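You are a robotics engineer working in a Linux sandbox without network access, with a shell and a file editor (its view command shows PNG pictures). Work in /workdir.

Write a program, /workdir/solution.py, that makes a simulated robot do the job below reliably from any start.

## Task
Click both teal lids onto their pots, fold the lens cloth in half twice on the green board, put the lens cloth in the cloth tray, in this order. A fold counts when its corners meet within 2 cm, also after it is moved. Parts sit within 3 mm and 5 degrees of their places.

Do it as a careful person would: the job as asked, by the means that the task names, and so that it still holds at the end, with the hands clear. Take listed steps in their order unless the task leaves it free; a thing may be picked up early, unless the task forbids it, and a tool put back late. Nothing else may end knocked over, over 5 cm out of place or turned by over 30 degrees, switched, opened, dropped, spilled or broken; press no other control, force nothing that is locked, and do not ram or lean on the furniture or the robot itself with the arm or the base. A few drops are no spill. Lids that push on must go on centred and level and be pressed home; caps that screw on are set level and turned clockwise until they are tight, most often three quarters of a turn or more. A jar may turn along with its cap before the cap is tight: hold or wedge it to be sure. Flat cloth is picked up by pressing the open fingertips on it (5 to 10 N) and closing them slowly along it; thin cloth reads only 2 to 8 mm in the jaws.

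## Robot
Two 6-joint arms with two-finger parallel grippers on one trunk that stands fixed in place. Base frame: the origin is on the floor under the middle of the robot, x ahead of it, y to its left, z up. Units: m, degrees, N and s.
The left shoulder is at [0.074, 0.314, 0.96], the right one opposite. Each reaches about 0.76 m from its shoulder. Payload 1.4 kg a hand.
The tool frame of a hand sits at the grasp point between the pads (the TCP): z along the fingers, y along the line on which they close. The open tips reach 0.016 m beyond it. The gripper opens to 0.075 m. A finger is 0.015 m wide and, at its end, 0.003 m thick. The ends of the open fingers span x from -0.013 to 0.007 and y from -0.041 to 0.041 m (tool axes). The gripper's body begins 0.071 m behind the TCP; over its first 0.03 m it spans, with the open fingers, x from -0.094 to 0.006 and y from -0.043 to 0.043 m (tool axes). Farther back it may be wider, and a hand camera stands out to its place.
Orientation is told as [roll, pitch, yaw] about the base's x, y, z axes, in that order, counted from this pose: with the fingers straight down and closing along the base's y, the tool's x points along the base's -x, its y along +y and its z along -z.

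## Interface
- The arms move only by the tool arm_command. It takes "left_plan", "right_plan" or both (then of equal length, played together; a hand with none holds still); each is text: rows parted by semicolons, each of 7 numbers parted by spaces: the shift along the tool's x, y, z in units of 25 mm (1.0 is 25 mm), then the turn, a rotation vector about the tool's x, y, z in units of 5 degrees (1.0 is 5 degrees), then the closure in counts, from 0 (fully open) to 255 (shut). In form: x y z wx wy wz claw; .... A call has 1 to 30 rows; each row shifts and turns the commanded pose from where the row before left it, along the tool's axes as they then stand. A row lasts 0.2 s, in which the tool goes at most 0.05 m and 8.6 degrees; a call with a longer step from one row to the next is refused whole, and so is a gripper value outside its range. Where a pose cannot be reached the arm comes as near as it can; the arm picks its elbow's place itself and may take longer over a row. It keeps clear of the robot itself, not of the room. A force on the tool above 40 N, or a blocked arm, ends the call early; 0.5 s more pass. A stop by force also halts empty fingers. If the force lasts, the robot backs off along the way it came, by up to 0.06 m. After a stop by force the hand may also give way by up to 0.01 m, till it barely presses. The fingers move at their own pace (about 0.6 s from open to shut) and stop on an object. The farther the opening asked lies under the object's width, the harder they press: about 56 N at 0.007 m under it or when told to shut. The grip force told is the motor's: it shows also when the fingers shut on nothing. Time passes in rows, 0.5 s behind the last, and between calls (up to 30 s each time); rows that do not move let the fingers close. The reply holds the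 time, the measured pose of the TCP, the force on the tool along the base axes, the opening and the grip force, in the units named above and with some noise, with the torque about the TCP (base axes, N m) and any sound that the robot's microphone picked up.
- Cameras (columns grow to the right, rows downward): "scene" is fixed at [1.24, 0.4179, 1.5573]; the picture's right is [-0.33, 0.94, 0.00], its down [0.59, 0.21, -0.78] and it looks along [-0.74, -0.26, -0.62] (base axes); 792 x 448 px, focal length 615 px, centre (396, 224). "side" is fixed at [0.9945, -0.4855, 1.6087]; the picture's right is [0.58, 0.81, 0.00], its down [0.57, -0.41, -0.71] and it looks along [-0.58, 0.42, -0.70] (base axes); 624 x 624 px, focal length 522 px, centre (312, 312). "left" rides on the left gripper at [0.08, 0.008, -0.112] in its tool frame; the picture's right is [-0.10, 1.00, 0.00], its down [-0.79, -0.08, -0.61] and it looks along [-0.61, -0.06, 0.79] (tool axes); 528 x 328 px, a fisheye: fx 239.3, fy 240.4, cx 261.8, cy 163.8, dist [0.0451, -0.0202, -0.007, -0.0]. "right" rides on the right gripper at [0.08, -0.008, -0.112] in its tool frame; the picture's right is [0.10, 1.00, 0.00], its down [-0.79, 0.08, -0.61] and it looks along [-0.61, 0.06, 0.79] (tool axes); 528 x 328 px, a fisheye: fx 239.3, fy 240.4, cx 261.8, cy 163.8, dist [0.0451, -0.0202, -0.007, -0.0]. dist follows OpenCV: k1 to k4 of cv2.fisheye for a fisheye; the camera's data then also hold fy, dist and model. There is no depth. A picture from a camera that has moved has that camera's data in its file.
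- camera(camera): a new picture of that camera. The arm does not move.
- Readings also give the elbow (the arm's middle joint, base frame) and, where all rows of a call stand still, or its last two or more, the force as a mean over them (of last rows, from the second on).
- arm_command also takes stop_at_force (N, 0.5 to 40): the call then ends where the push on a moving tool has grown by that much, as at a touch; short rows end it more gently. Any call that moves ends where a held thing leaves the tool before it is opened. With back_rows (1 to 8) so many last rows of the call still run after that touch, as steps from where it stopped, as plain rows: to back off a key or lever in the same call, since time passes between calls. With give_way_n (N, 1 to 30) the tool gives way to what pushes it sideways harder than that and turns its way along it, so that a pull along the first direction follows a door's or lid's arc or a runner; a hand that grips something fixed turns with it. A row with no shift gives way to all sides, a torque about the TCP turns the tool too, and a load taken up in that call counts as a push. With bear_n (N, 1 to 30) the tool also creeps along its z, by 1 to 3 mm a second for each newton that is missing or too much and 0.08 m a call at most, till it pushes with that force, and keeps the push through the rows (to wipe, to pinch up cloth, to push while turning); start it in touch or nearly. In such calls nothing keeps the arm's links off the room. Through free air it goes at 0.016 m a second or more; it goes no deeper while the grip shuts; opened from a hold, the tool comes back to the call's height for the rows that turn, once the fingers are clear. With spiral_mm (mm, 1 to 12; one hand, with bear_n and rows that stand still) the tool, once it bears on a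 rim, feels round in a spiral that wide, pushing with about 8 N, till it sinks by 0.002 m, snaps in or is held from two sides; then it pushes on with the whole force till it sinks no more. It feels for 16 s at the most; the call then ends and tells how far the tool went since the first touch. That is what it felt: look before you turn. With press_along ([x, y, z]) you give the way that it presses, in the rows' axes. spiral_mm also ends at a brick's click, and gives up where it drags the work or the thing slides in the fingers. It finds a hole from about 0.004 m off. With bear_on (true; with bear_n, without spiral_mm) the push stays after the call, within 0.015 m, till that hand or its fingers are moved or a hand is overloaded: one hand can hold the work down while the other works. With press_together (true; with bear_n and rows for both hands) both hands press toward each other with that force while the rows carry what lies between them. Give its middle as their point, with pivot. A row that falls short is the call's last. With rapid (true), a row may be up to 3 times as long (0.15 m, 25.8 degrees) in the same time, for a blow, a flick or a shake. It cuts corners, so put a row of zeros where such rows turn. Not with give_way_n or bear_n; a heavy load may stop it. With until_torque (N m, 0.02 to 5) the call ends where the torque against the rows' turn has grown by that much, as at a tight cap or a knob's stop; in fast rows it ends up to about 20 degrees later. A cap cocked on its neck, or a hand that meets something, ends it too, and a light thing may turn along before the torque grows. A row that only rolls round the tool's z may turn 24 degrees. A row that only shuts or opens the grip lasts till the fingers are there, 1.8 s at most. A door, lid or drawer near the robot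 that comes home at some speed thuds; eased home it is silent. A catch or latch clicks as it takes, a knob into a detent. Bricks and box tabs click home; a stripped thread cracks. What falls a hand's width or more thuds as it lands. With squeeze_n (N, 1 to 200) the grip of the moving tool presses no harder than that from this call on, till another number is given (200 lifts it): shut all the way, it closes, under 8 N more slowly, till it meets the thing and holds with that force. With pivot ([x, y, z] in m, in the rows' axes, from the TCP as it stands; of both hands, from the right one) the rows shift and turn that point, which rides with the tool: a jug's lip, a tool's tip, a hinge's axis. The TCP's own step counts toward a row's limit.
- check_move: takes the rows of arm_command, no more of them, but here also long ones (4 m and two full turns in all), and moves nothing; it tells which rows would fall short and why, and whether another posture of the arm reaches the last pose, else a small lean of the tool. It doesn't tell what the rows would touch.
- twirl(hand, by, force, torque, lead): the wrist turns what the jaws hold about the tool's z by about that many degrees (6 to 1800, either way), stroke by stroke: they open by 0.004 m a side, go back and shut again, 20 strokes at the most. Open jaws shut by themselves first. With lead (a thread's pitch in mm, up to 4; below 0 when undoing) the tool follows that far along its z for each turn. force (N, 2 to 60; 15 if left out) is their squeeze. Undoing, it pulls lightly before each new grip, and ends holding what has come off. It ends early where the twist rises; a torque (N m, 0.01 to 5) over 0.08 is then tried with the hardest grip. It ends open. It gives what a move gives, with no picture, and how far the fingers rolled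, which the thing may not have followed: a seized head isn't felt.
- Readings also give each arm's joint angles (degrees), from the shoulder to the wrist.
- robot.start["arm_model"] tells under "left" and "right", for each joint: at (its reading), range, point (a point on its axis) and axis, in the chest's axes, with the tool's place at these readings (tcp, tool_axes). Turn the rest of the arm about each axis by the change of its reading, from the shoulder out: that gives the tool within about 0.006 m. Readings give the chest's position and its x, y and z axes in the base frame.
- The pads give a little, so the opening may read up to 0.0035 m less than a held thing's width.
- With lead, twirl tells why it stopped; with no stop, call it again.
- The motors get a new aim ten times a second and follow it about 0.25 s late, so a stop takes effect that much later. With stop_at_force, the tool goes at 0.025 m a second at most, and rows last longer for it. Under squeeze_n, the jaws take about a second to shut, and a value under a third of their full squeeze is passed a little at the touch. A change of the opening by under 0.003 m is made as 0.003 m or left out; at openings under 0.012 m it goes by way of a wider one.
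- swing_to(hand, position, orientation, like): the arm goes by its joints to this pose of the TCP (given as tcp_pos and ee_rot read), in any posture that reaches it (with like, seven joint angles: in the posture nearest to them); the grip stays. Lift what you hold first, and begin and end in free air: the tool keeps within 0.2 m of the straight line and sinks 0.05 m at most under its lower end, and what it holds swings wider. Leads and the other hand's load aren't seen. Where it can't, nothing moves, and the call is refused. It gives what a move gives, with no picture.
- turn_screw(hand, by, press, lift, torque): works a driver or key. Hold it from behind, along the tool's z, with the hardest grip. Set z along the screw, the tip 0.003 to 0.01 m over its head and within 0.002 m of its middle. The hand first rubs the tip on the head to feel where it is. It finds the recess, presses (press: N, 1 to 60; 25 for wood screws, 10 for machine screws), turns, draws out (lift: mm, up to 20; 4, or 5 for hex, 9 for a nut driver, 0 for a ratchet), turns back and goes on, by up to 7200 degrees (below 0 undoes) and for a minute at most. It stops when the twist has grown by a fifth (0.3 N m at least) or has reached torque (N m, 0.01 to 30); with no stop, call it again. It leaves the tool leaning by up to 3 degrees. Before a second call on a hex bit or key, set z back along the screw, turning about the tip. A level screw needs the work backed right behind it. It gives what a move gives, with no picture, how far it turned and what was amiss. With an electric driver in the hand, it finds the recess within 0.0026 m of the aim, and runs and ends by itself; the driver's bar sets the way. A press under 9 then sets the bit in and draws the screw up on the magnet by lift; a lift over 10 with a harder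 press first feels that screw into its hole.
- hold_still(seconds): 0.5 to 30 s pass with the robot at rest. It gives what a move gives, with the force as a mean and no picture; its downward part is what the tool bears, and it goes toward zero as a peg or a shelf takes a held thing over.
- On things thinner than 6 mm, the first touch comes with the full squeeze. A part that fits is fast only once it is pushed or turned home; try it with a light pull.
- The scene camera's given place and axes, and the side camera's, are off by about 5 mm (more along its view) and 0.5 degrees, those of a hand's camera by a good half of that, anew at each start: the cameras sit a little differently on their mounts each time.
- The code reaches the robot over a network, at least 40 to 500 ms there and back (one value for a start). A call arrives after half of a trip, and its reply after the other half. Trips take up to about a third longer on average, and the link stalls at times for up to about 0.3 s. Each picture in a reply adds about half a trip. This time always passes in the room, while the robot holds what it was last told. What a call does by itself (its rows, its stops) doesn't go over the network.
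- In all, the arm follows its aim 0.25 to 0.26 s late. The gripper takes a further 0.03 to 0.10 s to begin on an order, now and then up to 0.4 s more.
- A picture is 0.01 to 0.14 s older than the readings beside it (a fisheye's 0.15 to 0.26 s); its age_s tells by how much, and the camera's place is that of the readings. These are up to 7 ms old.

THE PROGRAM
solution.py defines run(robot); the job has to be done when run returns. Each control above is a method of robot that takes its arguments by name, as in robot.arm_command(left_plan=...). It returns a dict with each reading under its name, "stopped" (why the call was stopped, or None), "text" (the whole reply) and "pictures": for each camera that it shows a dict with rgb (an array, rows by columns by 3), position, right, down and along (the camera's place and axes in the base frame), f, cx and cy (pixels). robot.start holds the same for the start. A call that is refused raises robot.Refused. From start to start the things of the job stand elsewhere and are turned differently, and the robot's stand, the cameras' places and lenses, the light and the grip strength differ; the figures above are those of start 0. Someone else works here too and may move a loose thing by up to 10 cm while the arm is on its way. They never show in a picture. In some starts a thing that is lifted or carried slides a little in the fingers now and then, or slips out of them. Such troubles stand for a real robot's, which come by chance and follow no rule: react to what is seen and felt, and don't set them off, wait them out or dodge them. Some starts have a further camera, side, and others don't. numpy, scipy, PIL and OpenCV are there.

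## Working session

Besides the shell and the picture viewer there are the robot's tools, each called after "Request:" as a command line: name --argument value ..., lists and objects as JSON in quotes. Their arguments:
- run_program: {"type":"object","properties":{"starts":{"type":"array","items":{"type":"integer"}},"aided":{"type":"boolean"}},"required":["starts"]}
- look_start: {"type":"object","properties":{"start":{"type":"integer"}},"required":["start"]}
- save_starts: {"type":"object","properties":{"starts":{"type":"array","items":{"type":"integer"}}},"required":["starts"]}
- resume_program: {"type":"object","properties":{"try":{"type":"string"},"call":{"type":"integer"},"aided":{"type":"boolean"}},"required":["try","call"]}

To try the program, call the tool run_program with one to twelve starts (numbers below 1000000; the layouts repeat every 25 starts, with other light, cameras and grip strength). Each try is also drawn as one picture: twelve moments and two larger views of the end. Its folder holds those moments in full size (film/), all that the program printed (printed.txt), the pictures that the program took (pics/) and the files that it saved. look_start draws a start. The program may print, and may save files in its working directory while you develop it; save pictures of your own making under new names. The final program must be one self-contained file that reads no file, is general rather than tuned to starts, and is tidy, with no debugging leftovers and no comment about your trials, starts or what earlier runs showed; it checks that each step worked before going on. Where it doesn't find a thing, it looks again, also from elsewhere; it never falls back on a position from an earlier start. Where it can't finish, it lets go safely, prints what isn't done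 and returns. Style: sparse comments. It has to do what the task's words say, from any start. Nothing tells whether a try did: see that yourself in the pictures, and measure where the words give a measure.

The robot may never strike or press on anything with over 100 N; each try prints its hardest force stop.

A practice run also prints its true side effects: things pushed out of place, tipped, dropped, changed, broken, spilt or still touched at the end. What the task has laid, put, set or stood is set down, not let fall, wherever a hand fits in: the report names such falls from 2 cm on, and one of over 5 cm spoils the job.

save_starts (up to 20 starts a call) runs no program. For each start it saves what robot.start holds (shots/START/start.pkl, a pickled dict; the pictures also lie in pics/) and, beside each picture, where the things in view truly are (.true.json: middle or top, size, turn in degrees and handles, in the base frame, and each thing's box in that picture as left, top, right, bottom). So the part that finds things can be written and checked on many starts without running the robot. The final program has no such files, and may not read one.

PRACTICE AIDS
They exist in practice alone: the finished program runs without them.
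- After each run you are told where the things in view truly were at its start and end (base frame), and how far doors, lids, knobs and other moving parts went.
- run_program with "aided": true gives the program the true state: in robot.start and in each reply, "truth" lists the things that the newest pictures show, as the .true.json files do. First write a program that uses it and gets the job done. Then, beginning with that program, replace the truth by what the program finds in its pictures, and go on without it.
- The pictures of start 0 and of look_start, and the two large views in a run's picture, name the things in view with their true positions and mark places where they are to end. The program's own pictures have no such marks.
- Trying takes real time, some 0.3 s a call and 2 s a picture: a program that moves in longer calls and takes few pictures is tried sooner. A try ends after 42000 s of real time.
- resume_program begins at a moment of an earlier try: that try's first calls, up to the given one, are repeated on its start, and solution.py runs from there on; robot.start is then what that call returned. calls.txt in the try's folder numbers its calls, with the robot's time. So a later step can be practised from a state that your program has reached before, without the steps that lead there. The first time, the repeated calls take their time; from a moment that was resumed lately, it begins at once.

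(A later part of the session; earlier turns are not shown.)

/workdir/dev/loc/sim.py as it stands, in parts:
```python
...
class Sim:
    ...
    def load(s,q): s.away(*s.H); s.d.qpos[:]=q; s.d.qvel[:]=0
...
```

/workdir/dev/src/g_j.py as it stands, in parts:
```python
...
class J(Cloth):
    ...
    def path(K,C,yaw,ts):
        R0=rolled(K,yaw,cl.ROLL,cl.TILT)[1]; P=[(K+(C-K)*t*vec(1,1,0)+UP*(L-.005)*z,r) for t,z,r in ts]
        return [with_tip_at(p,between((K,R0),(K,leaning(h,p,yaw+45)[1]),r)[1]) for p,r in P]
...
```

```bash
cd /workdir; cat dev/src/dbg.py; grep -n "def views" -A22 dev/src/*.py | grep -v old | head -50
```

```text
import json as _json, pickle as _pickle, os as _os
LIMIT=520
AGAIN=[]
def again(where):
    if AGAIN and AGAIN[0]==where: AGAIN.pop(0); raise Trouble('again')
class Spy:
    """Development only: logs calls, keeps the truth and the pictures."""
    def __init__(s,robot):
        s.r=robot; s.start=robot.start; s.Refused=robot.Refused; s.n=0; s.f=open('log.jsonl','w'); s.g=open('notes.txt','w'); s.truth={}; s.keep(robot.start); s.t=robot.start.get('time',0); s.p=open('pics.pkl','wb')
    def keep(s,r):
        new={}
        for t in r.get('truth') or []:
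            if 'centre' in t: new.setdefault(t['name'],[]).append(t)
        s.truth.update(new)
    def say(s,*a): print(f'[{s.n}] t{round(s.t)}',*a,file=s.g,flush=True)
    def __getattr__(s,name):
        def f(**k):
            r=getattr(s.r,name)(**k); s.n+=1; s.keep(r); s.t=r.get('time',s.t)
            d={a:b for a,b in r.items() if a not in('pictures','text','truth')}; d['n']=s.n; d['call']=name
            d['args']={a:(b if not a.endswith('_plan') else b.count(';')+1) for a,b in k.items()}
            d['truth']=[t for n in('lens cloth','teal lid','lens pad holder','green board','cloth tray') for t in s.truth.get(n,[])]
            s.f.write(_json.dumps(d,default=lambda o:np.asarray(o).tolist())+'\n'); s.f.flush()
            return r
        return f
    def lids(s): return [(mm(l['centre']),l['tilt']) for l in s.truth.get('teal lid',[])]
_look=Arms.look
def _keeping(arms,name):
    v=_look(arms,name); spy=arms.robot; d=dict(v.__dict__); d['rgb']=cv2.imencode('.jpg',v.rgb[...,::-1],[cv2.IMWRITE_JPEG_QUALITY,97,cv2.IMWRITE_JPEG_SAMPLING_FACTOR,cv2.IMWRITE_JPEG_SAMPLING_FACTOR_444])[1]
    _pickle.dump((spy.n,name,d),spy.p); spy.p.flush(); return v
Arms.look=_keeping
def mm(v): return np.round(np.asarray(v)*1000).astype(int).tolist()
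def cloth_truth(spy): return (spy.truth.get('lens cloth') or [None])[0]
def say_hand(arms,h,t=''):
    r=arms.reply; arms.robot.say(t,h,'tip',mm(arms.tip(h)),'F',r.get(h+'_mean force',r[h+'_force']),'w',r[h+'_width'],r['stopped'] or '')
def log(cl,*a): cl.arms.robot.say('  ',*a)
def tipinfo(cl,tip,hand=None):
    c=cloth_truth(cl.arms.robot); s=f'tip{mm(cl.board.local(tip.place))} a{round(tip.angle)}'
    if c: d=norm(true_corners(cl)[:,:2]-cl.board.local(tip.place)); s+=f' c{d.argmin()}:{mm(d.min())}'
    return s+(f' dist{mm(norm(tip.place-cl.arms.tip(hand)[:2]))}' if hand else '')
def boxinfo(cl,b): return f'box{mm(2*b.half)} at{mm(cl.board.local(b.centre))} yaw{b.yaw-cl.board.yaw:.0f} rag{mm(b.ragged)} wx{mm([b.span(0,k) for k in(.6,-.6)])} wy{mm([b.span(1,k) for k in(.6,-.6)])}'
def true_corners(cl):
    spy=cl.arms.robot; P=np.array(cloth_truth(spy)['own_corners']); t=(spy.truth.get('green board') or [None])[0]; B=Board(t['centre'][:2],cl.board.yaw) if t else cl.board
    return np.c_[B.local(P),P[:,2]-BOARD_Z]
def note(cl,t,*more,cams=('scene',)):
    a=cl.arms; spy=a.robot
    if t in('hung','hang','laid','primed','SLIP','straddle','scoop'):
        for c in cams: a.look(c)
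    c=cloth_truth(spy); x=''
    if c:
        P=true_corners(cl); k=np.argsort(P[:,1]); x=f"{mm(P[:,:2])}"
        if t in('quarter','tray','hang','laid','scoop'): Q=P[getattr(cl,'order',[0,1,2,3])]; x=f'GAP {mm(norm(P[:,None]-P[None]).max())} rel {mm((Q-Q.mean(0)))}'.replace(' ','').replace('GAP','GAP ').replace('rel',' rel')
        if t in('half','layed'): x=''
        if t=='hung': x=str(mm(P[getattr(cl,'order',[0,1,2,3])])).replace(' ','')
        x+=f" open {c['lies_open']} top {mm(c['top_z']-BOARD_Z)}"
    spy.say(t,*more,x,*[f'{h[0]}:w{a.width(h)}' for h in cl.held])
def closeups(cl,b,hands=('right',)):
    a=cl.arms
    a.park('left')
    a.reach({h:(*leaning(h,at(b.place((b.half+(.03,-.03))*(1,k)),BOARD_Z+.045),b.yaw-115*k,25),.075) for h,k in zip(HANDS,(1,-1)) if h in hands})
    for h in hands: a.look(h)
    log(cl,'closeup'); a.park('right')
def reachinfo(cl):
    rim=cl.board.local(cl.shape.rim); out=[]
    for h in HANDS:
        t=cl.board.local(cl.arms.tip(h)); r=rim[(np.abs(rim[:,1]-t[1])<.015)&(rim[:,0]>t[0]+.08),0]; out.append(np.median(r)-t[0] if len(r) else 0)
    return 'D'+str(mm(out)).replace(' ','')
def save_cal(arms,board,key):
    _os.makedirs('/workdir/dev/cal',exist_ok=True)
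    _pickle.dump(({h:(m.errors,m.mount) for h,m in arms.models.items()},arms.fixed_poses,board.centre,board.yaw),open(f'/workdir/dev/cal/{key}.pkl','wb'))
def run_key(): return _os.path.basename(_os.getcwd()).split('start')[1].split('_')[0]
def load_cal(robot):
    sh=_pickle.load(open(f'/workdir/shots/{run_key()}/start.pkl','rb'))
    keep=robot.start; robot.start=sh; arms=Arms(robot); robot.start=keep
    if 'left_tcp_pos' not in keep: keep=robot.hold_still(seconds=0.5)
    arms.reply=keep; arms.asked={h:arms.reading(h) for h in HANDS}; arms.opening={h:(0.0 if keep[h+'_finger_force']>3 else min(FULL_WIDTH,arms.width(h))) for h in HANDS}
    m,arms.fixed_poses,c,y=_pickle.load(open(f'/workdir/dev/cal/{run_key()}.pkl','rb'))
    for h in HANDS: arms.models[h].errors,arms.models[h].mount=m[h]
    return arms,Board(c,y)
def begin(robot):
    spy=Spy(robot)
    if _os.path.exists(f'/workdir/dev/cal/{run_key()}.pkl') and _os.path.exists(f'/workdir/shots/{run_key()}'):
        arms,board=load_cal(spy)
        if spy.start.get('time',1)==0: arms.park(*HANDS)
    else:
        arms=Arms(spy); board=rough_board(arms.look('scene')); arms.park(*HANDS); board,ok=calibrate(arms,board); spy.say('calibrated',ok); save_cal(arms,board,run_key())
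    _pickle.dump((board.centre,board.yaw),open('board.pkl','wb'))
    return arms,board
def guarded(f):
    import traceback
    try: f()
    except Exception: open('notes.txt','a').write('[0] t0 CRASH '+' | '.join(l.strip() for l in traceback.format_exc().splitlines()[::-1] if '^' not in l and '~' not in l)[:400]+'\n')
def corners_now(cl):
    if not cloth_truth(cl.arms.robot): return ''
    cl.arms.look('scene'); return str(mm(true_corners(cl))).replace(' ','')
def stripinfo(cl,box,strip):
    c=cloth_truth(cl.arms.robot)
    if not c: return ''
    P=np.array(c['own_corners']); L=np.c_[box.local(P),P[:,2]][getattr(cl,'order',[0,1,2,3])]
    return (f'STAG {[mm(L[1]-L[0]),mm(L[2]-L[3])]}'+(f' miss{mm(strip.local(box.centre))}' if strip is not box else '')).replace(', ',',')
def reheld(cl):
    cl.held={h:0. for h in HANDS if cl.arms.opening[h]==0 and cl.holds(h)}
    cl.arms.look('scene'); t=cl.arms.robot.truth.get('teal lid',[]); cl.pots=[vec(*l['centre'][:2]) for l in t]
def sideinfo(cl,grips):
    c=cloth_truth(cl.arms.robot)
    if not c: return ''
    P=true_corners(cl)[:,:2]; a=int(np.argmax(P@toward(45))); b=int(np.argmax(P@toward(-45))); d=1 if (b-a)%4==3 else -1
    cl.order=[(a+d*k)%4 for k in range(4)]; P=cl.board.place(P)
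    return str([mm(Board(xy,yaw+90).local(P[k])) for (xy,yaw,tilt),k in zip(grips.values(),(a,b))]).replace(' ','')+f' order{cl.order}'

def span(self, axis, part):
    """Size along an axis, measured that part of the way out along the other."""
    near = self.rim[np.abs(self.rim[:, 1 - axis] - part * self.half[1 - axis]) < 0.02, axis]
    return np.median(near[near > 0]) - np.median(near[near < 0]) if (near > 0).any() and (near < 0).any() else 0.0

Box.span=span
dev/src/c_lids.py:113:def views(arms, hand, places):
dev/src/c_lids.py-114-    """Pictures from the fixed cameras with the hand out of their way, then from the hand over these places."""
dev/src/c_lids.py-115-    arms.park(hand)
dev/src/c_lids.py-116-    for name in arms.fixed:
dev/src/c_lids.py-117-        yield arms.look(name)
dev/src/c_lids.py-118-    for xy in places:
dev/src/c_lids.py-119-        arms.swing({hand: overhead(arms, hand, at(xy, TABLE_Z), 0.32)}, rest=2)
dev/src/c_lids.py-120-        yield arms.look(hand)
dev/src/c_lids.py-121-
dev/src/c_lids.py-122-
dev/src/c_lids.py-123-def overhead(arms, hand, target, height):
dev/src/c_lids.py-124-    """A pose in reach from which the hand's camera sees target from as straight above as it can."""
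dev/src/c_lids.py-125-    shift, turn = arms.models[hand].camera_mount()
dev/src/c_lids.py-126-    now, clear = inverse(hand, *arms.aimed(hand))[0], unit(vec(0, -0.38, 1))
dev/src/c_lids.py-127-    own = np.c_[vec(1, 0, 0), np.cross(clear, vec(1, 0, 0)), clear]
dev/src/c_lids.py-128-    for back in np.arange(0, 0.5, 0.03):
dev/src/c_lids.py-129-        eye = target + at(-back * toward(heading(hand, target)), height)
dev/src/c_lids.py-130-        along, poses = unit(target - eye), []
dev/src/c_lids.py-131-        for yaw in range(-180, 180, 15):
dev/src/c_lids.py-132-            right = unit(np.cross(at(toward(yaw), 0), along))
dev/src/c_lids.py-133-            R = np.c_[right, np.cross(along, right), along] @ own.T @ turn.T
dev/src/c_lids.py-134-            if leeway(hand, eye - R @ shift, R) > 2:
dev/src/c_lids.py-135-                poses.append((eye - R @ shift, R))
--
--
```

```bash
cd /workdir; cat > dev/sheet2.py <<'E'
import sys,glob,os,json,numpy as np,cv2
d=sys.argv[1]; a0,a1=int(sys.argv[2]),int(sys.argv[3]); out=sys.argv[4]
fs=sorted(glob.glob(d+'/pics/*.png'),key=lambda f:int(os.path.basename(f).split('_')[0]))
it=[(int(os.path.basename(f).split('_')[0]),os.path.basename(f).split('_')[1][:-4],f) for f in fs]
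starts=[i for i in range(len(it)-2) if it[i][1]=='scene' and it[i+1][1]=='scene' and it[i+1][0]-it[i][0]<=2 and it[i+2][1]!='scene']
def top(f):
    j=json.load(open(f[:-4]+'.json')); im=cv2.imread(f)
    xs=np.linspace(0.80,0.22,150); ys=np.linspace(0.42,-0.42,216)
    P=np.stack(list(np.meshgrid(xs,ys,indexing='ij'))+[np.full((150,216),0.765)],-1)-np.array(j['position'])
    z=P@np.array(j['along']); u=j['cx']+j['f']*(P@np.array(j['right']))/z; v=j['cy']+j['f']*(P@np.array(j['down']))/z
    return cv2.remap(im,u.astype('f4'),v.astype('f4'),cv2.INTER_LINEAR)
rows=[]
print(len(starts))
for k in range(a0,min(a1,len(starts))):
    seg=it[starts[k]+1:(starts[k+1] if k+1<len(starts) else None)]
    ims=[]
    for n,c,f in seg:
        if c=='scene' and len(ims)<8:
            t=top(f); cv2.putText(t,f'{k}:{n}',(2,12),0,0.45,(0,0,255),1); ims.append(t)
    ims+=[np.zeros_like(ims[0])]*(8-len(ims)); rows.append(np.hstack(ims))
cv2.imwrite(out,np.vstack(rows))
E
python3 dev/sheet2.py runs/189_start7014 0 8 dev/s_a.png; python3 dev/sheet2.py runs/189_start7014 8 16 dev/s_b.png; grep -n "^TABLE_Z\|^BOARD_Z\|BOARD_HALF =" solution.py
```

```text
23
23
16:TABLE_Z = 0.750
17:BOARD_Z = 0.762
18:BOARD_HALF = np.array([0.17, 0.18])
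```

View /workdir/dev/s_a.png

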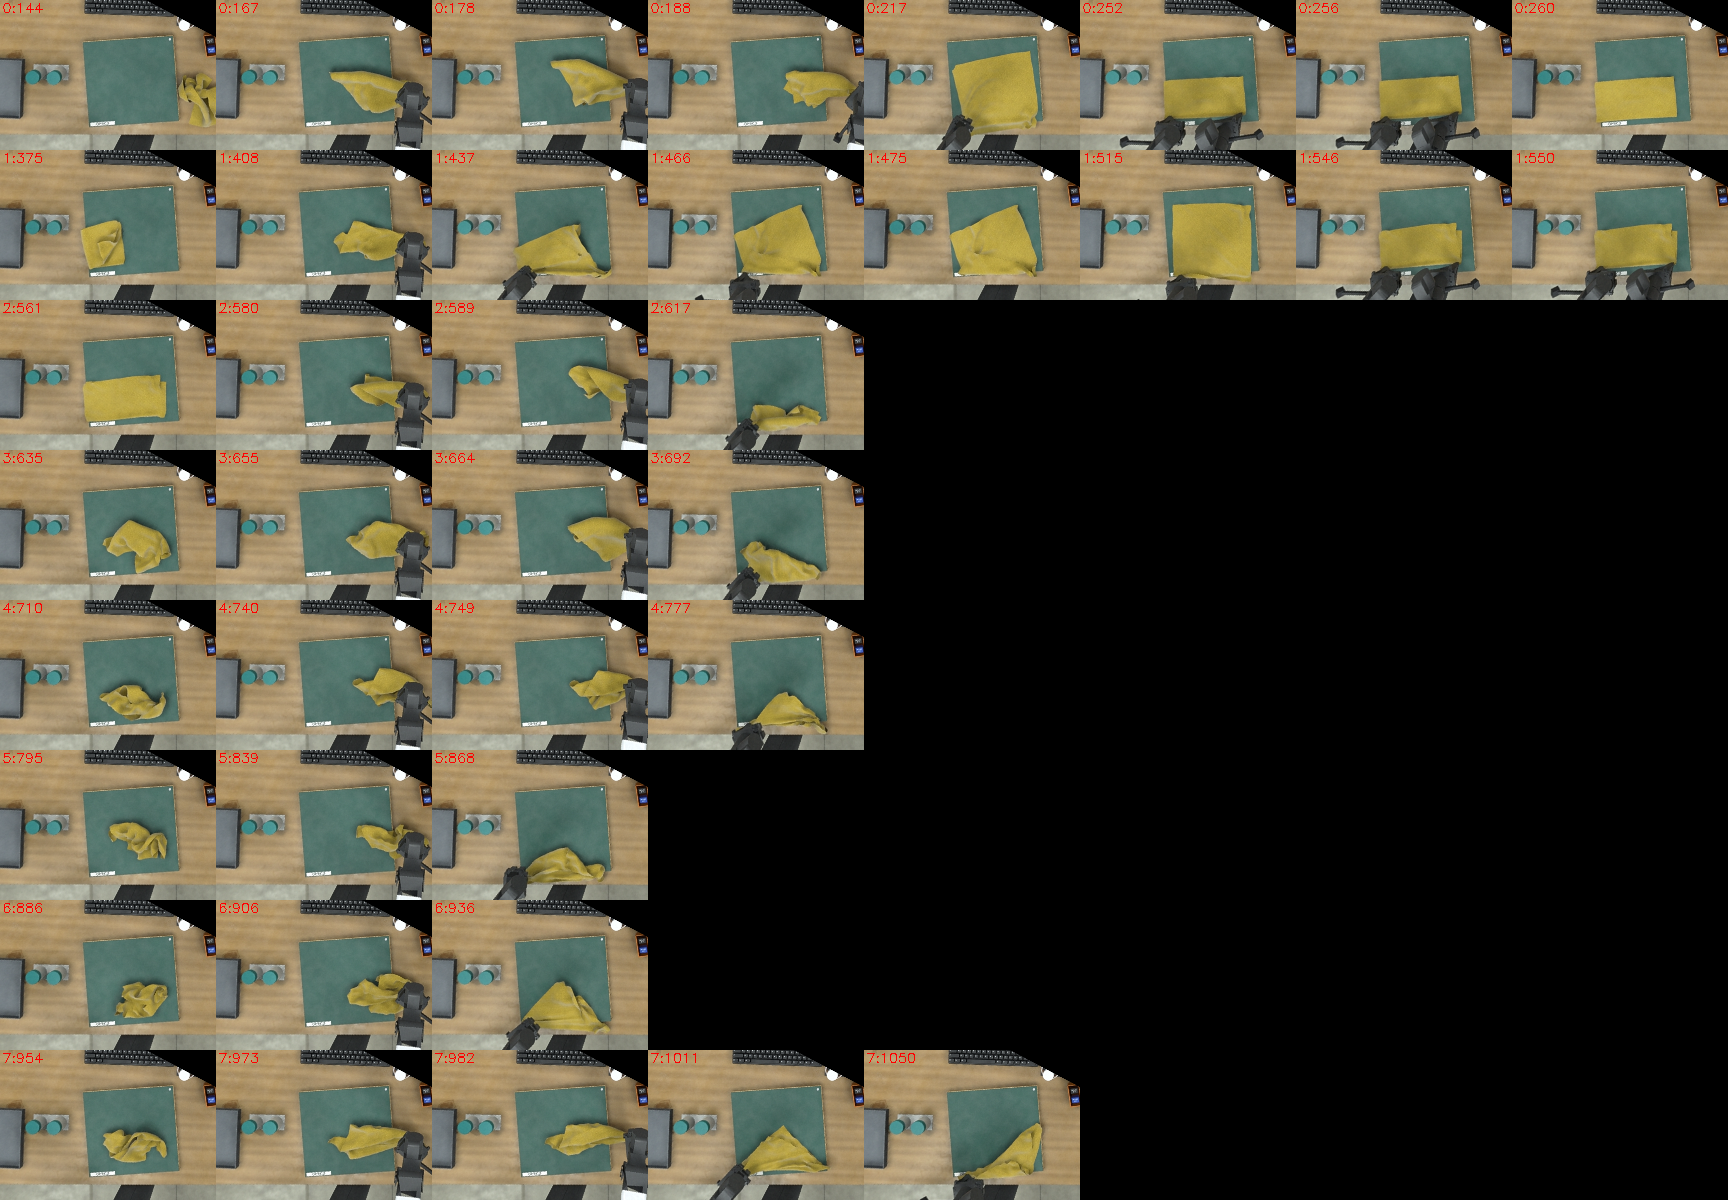

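View /workdir/dev/s_b.png

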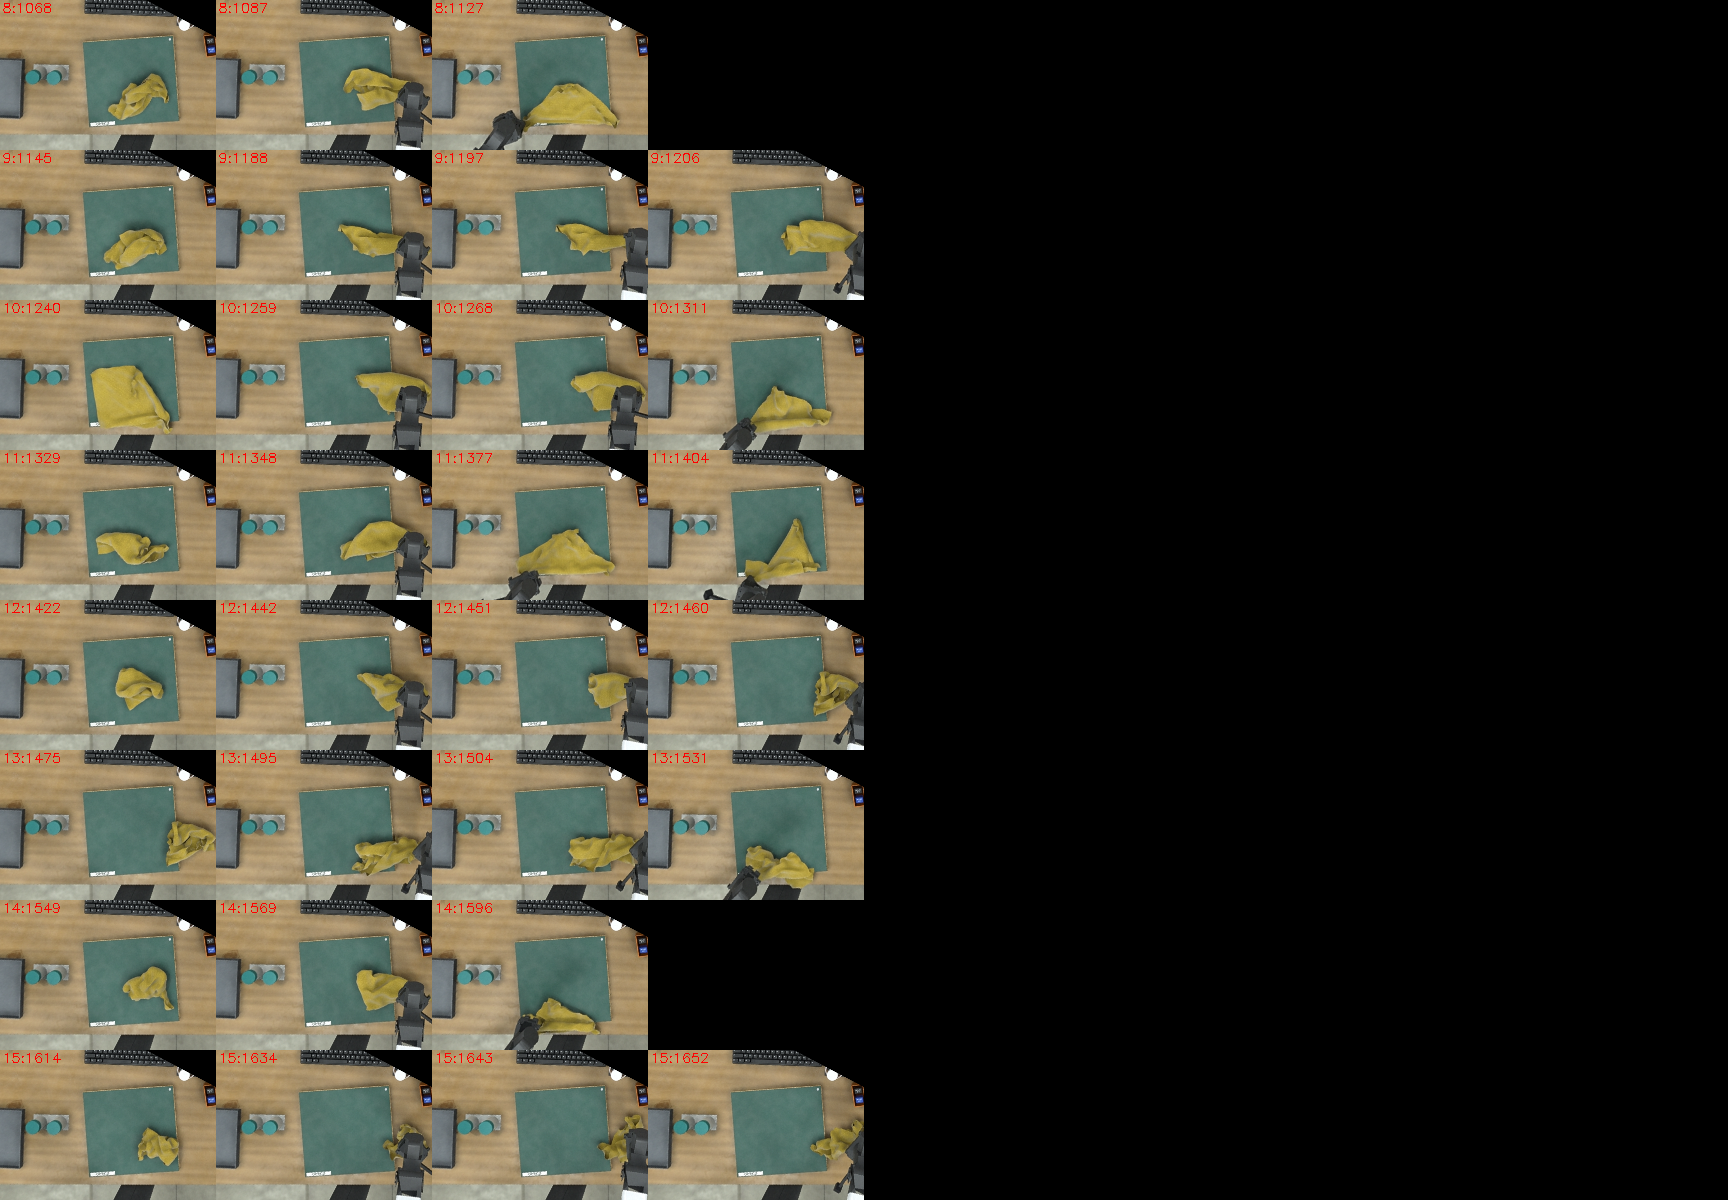

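```bash
cd /workdir; sed -i 's/len(ims)<8/len(ims)<9/; s/(8-len(ims))/(9-len(ims))/' dev/sheet2.py; python3 dev/sheet2.py runs/189_start5007 0 8 dev/s_c.png; python3 dev/sheet2.py runs/189_start4006 0 4 dev/s_d1.png; python3 dev/sheet2.py runs/189_start12021 0 3 dev/s_d2.png;  python3 dev/sheet2.py runs/189_start10019 0 3 dev/s_d3.png; python3 -c "
import cv2,numpy as np
cv2.imwrite('dev/s_d.png',np.vstack([cv2.imread(f'dev/s_d{k}.png') for k in (1,2,3)]))"
```

```text
30
33
24
6
```

View /workdir/dev/s_c.png

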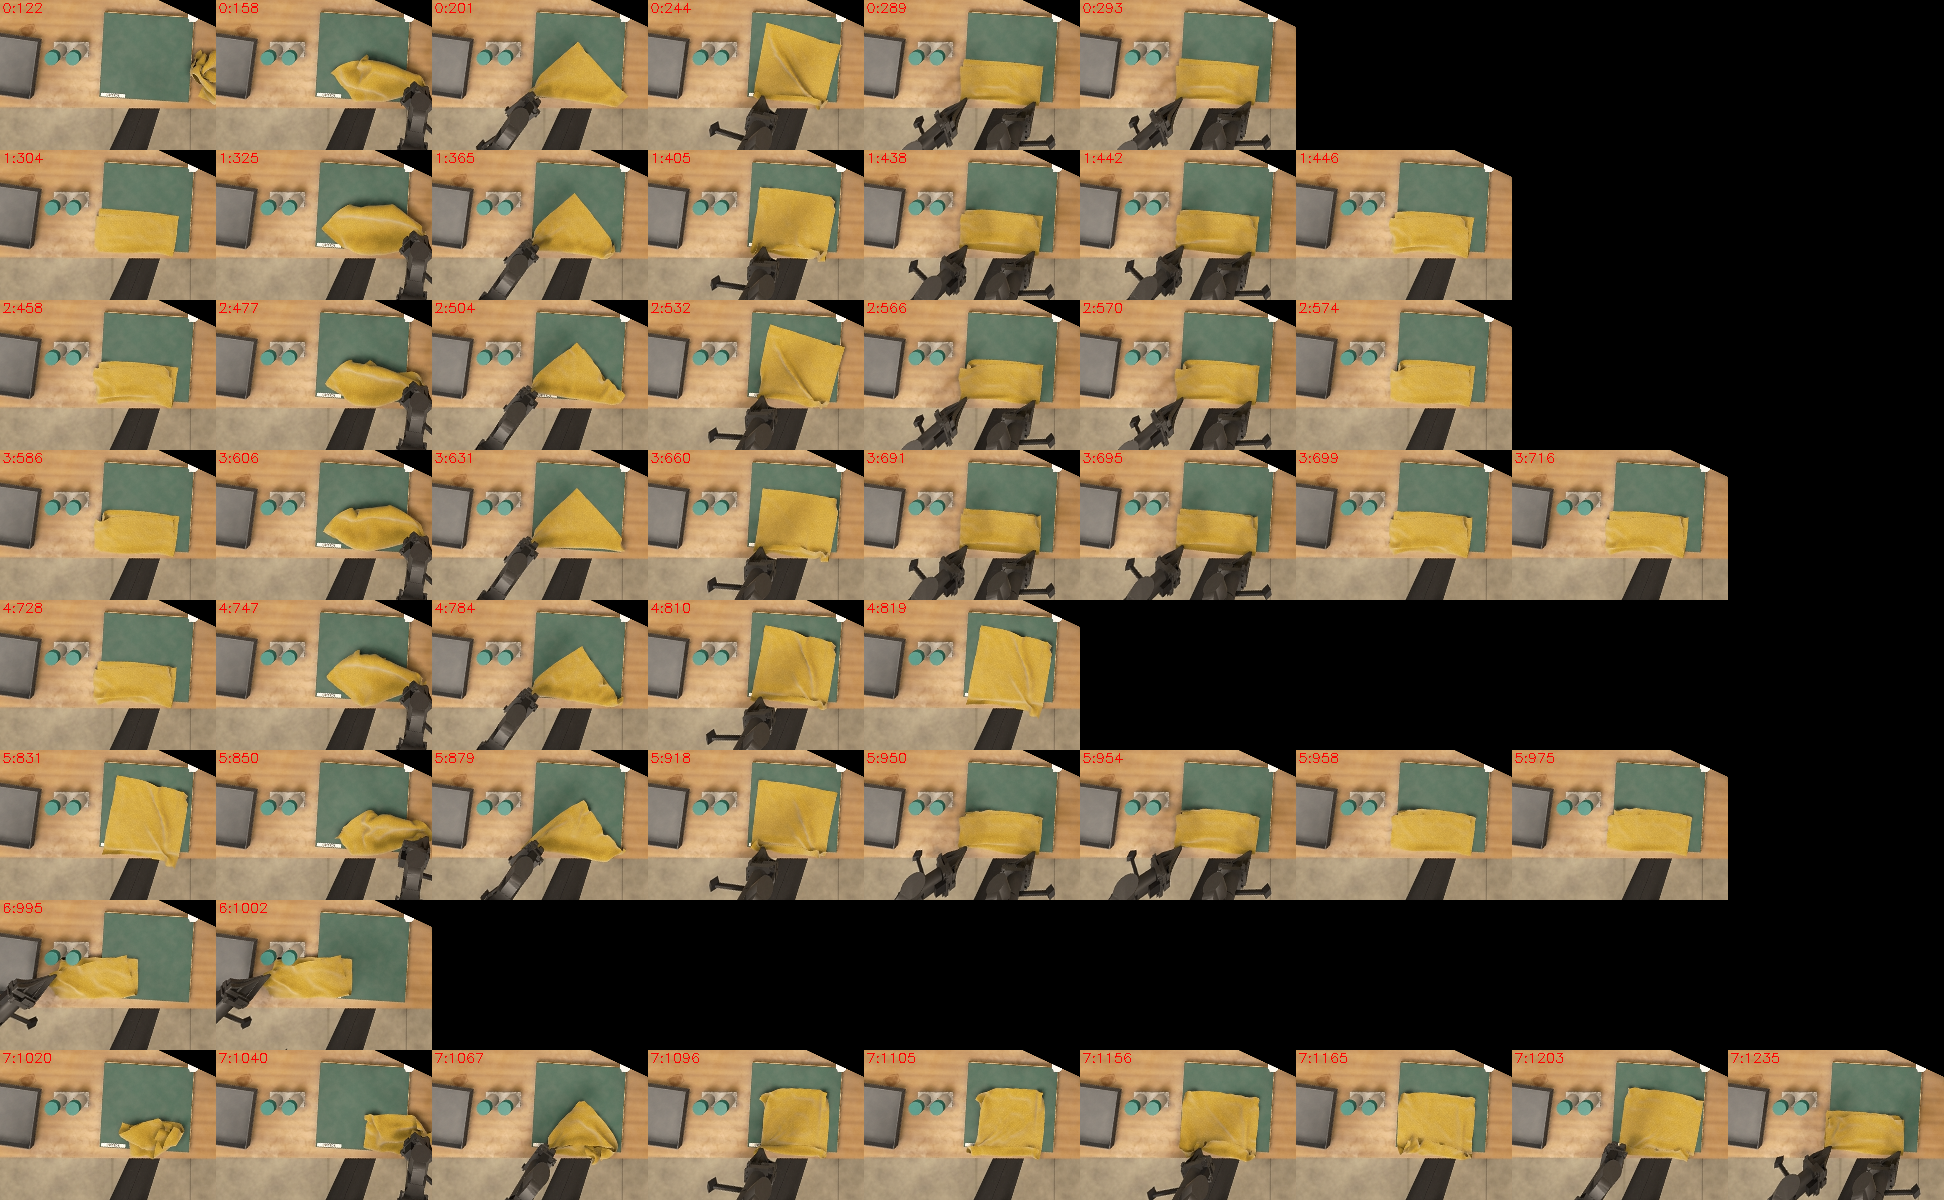

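View /workdir/dev/s_d.png

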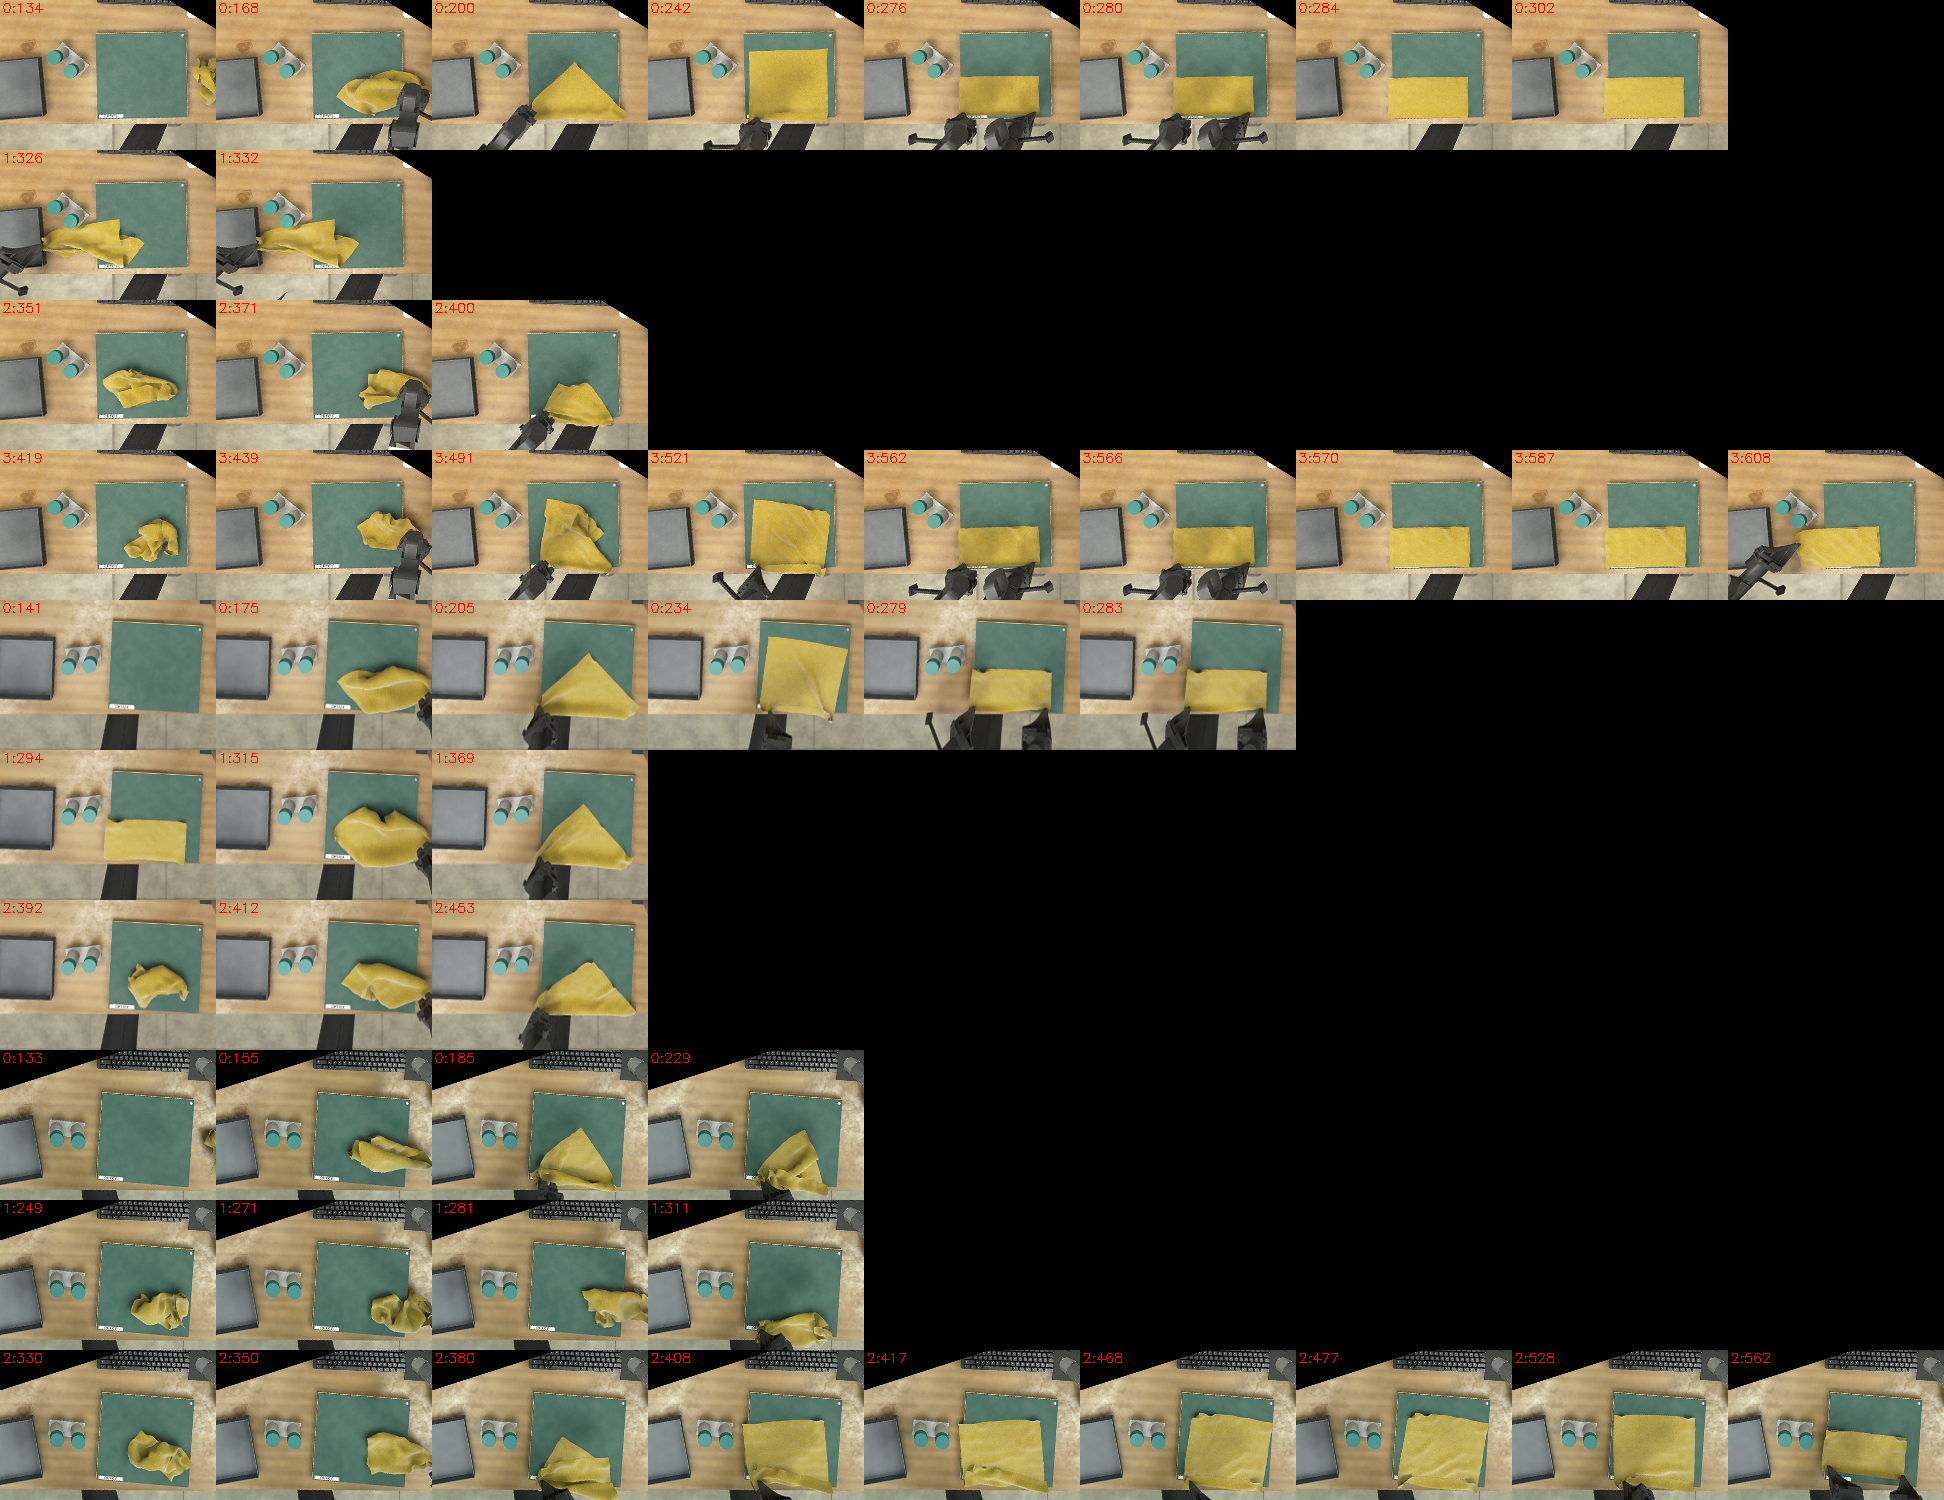

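```bash
cd /workdir; for s in 4006 3004 6013 7014 12021 5007; do echo $s $(ls runs/189_start$s/pics | grep png | sed 's/.png//' | sort -n | awk -F_ '$1>215 && $1<440' | tr '\n' ' '); done; grep -h "faces z" runs/18[0-8]_*/notes.txt runs/17*_*/notes.txt 2>/dev/null | awk '{print $NF}' | sort -n | uniq -c | tr '\n' ';'; ls runs/189_start4006 runs/189_start4006/film; sed -n 300,335p runs/189_start4006/calls.txt | tr '\n' ';'
```

```text
4006 223_right 242_scene 246_right 256_left 258_right 276_scene 280_scene 284_scene 288_left 302_scene 306_left 324_scene 326_scene 330_right 332_scene 336_right 349_scene 351_scene 355_right 359_right 371_scene 375_left 379_left 400_scene 404_right 417_scene 419_scene 423_right 427_right 439_scene
3004 235_scene 239_right 249_left 251_right 270_scene 274_scene 278_scene 282_left 296_scene 300_left 315_scene 317_scene 321_right 323_scene 327_right 334_scene 338_left 343_right 347_scene 348_scene 352_left 372_scene 376_left 381_left
6013 216_scene 220_right 230_left 232_right 260_scene 264_scene 268_scene 272_left 286_scene 290_left 307_scene 309_scene 313_right 315_scene 319_right 326_scene 330_left 335_right 340_scene 341_scene 345_left 361_scene 365_left 385_scene 389_left 394_left
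7014 217_scene 221_right 231_left 233_right 252_scene 256_scene 260_scene 264_left 278_scene 282_left 297_scene 300_scene 304_right 306_scene 310_right 317_scene 321_left 326_right 333_right 365_right 373_scene 375_scene 379_right 383_right 396_right 408_scene 412_left 416_left 437_scene
12021 234_scene 238_right 248_left 250_right 279_scene 283_scene 292_scene 294_scene 298_right 302_right 315_scene 319_left 323_left 336_left 347_left 369_scene 373_right 390_scene 392_scene 396_right 400_right 412_scene 416_left 420_left 431_left
5007 224_right 244_scene 248_right 258_left 260_right 289_scene 293_scene 302_scene 304_scene 308_right 312_right 325_scene 329_left 333_left 346_left 365_scene 369_right 374_right 386_right 405_scene 409_right 418_left 420_right 438_scene
      1 0.0;      1 0.0004;      2 0.0017;     10 0.0018;     16 0.0019;     20 0.002;      5 0.0021;      6 0.0022;      4 0.0023;      7 0.0024;      1 0.0025;      2 0.0026;      2 0.0027;      1 0.0028;      3 0.0029;      1 0.003;      2 0.0032;      1 0.0034;      4 0.0035;      2 0.0036;      3 0.0038;      2 0.004;      1 0.0045;      1 0.0047;      1 0.0048;      1 0.0078;      1 0.0079;      1 0.0084;      1 0.0086;      1 0.0088;runs/189_start4006:
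calls.txt
film
film.png
pics
printed.txt
solution.py

runs/189_start4006/film:
00_0s.png
01_4984s.png
02_6115s.png
03_6452s.png
04_6873s.png
05_7127s.png
06_7253s.png
07_7510s.png
08_7578s.png
09_7783s.png
10_7866s.png
11_7918s.png
300 519.1 s arm_command;301 520.1 s arm_command;302 525.2 s arm_command;303 527.4 s arm_command;304 532.8 s arm_command;305 533.8 s arm_command;306 535.6 s arm_command;307 537.5 s arm_command;308 542.8 s arm_command;309 543.7 s arm_command;310 544.0 s camera;311 545.2 s arm_command;312 545.5 s camera;313 546.0 s check_move;314 551.0 s arm_command;315 552.5 s hold_still;316 552.8 s camera;317 553.3 s check_move;318 556.8 s arm_command;319 558.2 s hold_still;320 558.6 s camera;321 560.4 s arm_command;322 561.4 s arm_command;323 562.6 s arm_command;324 564.0 s arm_command;325 566.9 s arm_command;326 568.0 s arm_command;327 569.4 s arm_command;328 573.7 s arm_command;329 576.0 s arm_command;330 582.1 s arm_command;331 582.4 s camera;332 582.8 s check_move;333 588.5 s arm_command;334 590.0 s hold_still;335 590.2 s camera;
```

```bash
cd /workdir; cat > dev/sheet3.py <<'E'
import sys,cv2,numpy as np
out=sys.argv[1]; ims=[]
for a in sys.argv[2:]:
    s,n=a.split(':'); im=cv2.imread(f'runs/189_start{s}/pics/{n}.png')
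    b,g,r=im.astype(float).transpose(2,0,1); m=((g-b)/(r+8)>0.42)&(r>g)&(r>100)
    m=cv2.morphologyEx(m.astype('u1'),cv2.MORPH_OPEN,np.ones((7,7)))
    k,l,st,c=cv2.connectedComponentsWithStats(m); i=1+st[1:,4].argmax(); x,y,w,h=st[i,:4]
    W=int(max(w*1.35,h*1.35*1.33,120)); H=int(W*.75)
    t=cv2.resize(cv2.getRectSubPix(im,(W,H),(float(x+w/2),float(y+h/2))),(480,360),interpolation=cv2.INTER_CUBIC)
    cv2.putText(t,a,(2,14),0,0.5,(0,0,255),1); ims.append(t)
while len(ims)%4: ims.append(ims[0]*0)
cv2.imwrite(out,np.vstack([np.hstack(ims[i:i+4]) for i in range(0,len(ims),4)]))
E
python3 dev/sheet3.py dev/s_e.png 4006:306_left 4006:324_scene 4006:326_scene 4006:330_right 3004:300_left 3004:327_right 3004:338_left 3004:343_right 6013:220_right 6013:290_left 6013:319_right 6013:335_right 7014:282_left 7014:326_right 7014:333_right 7014:365_right
```

```text
(no output)
```

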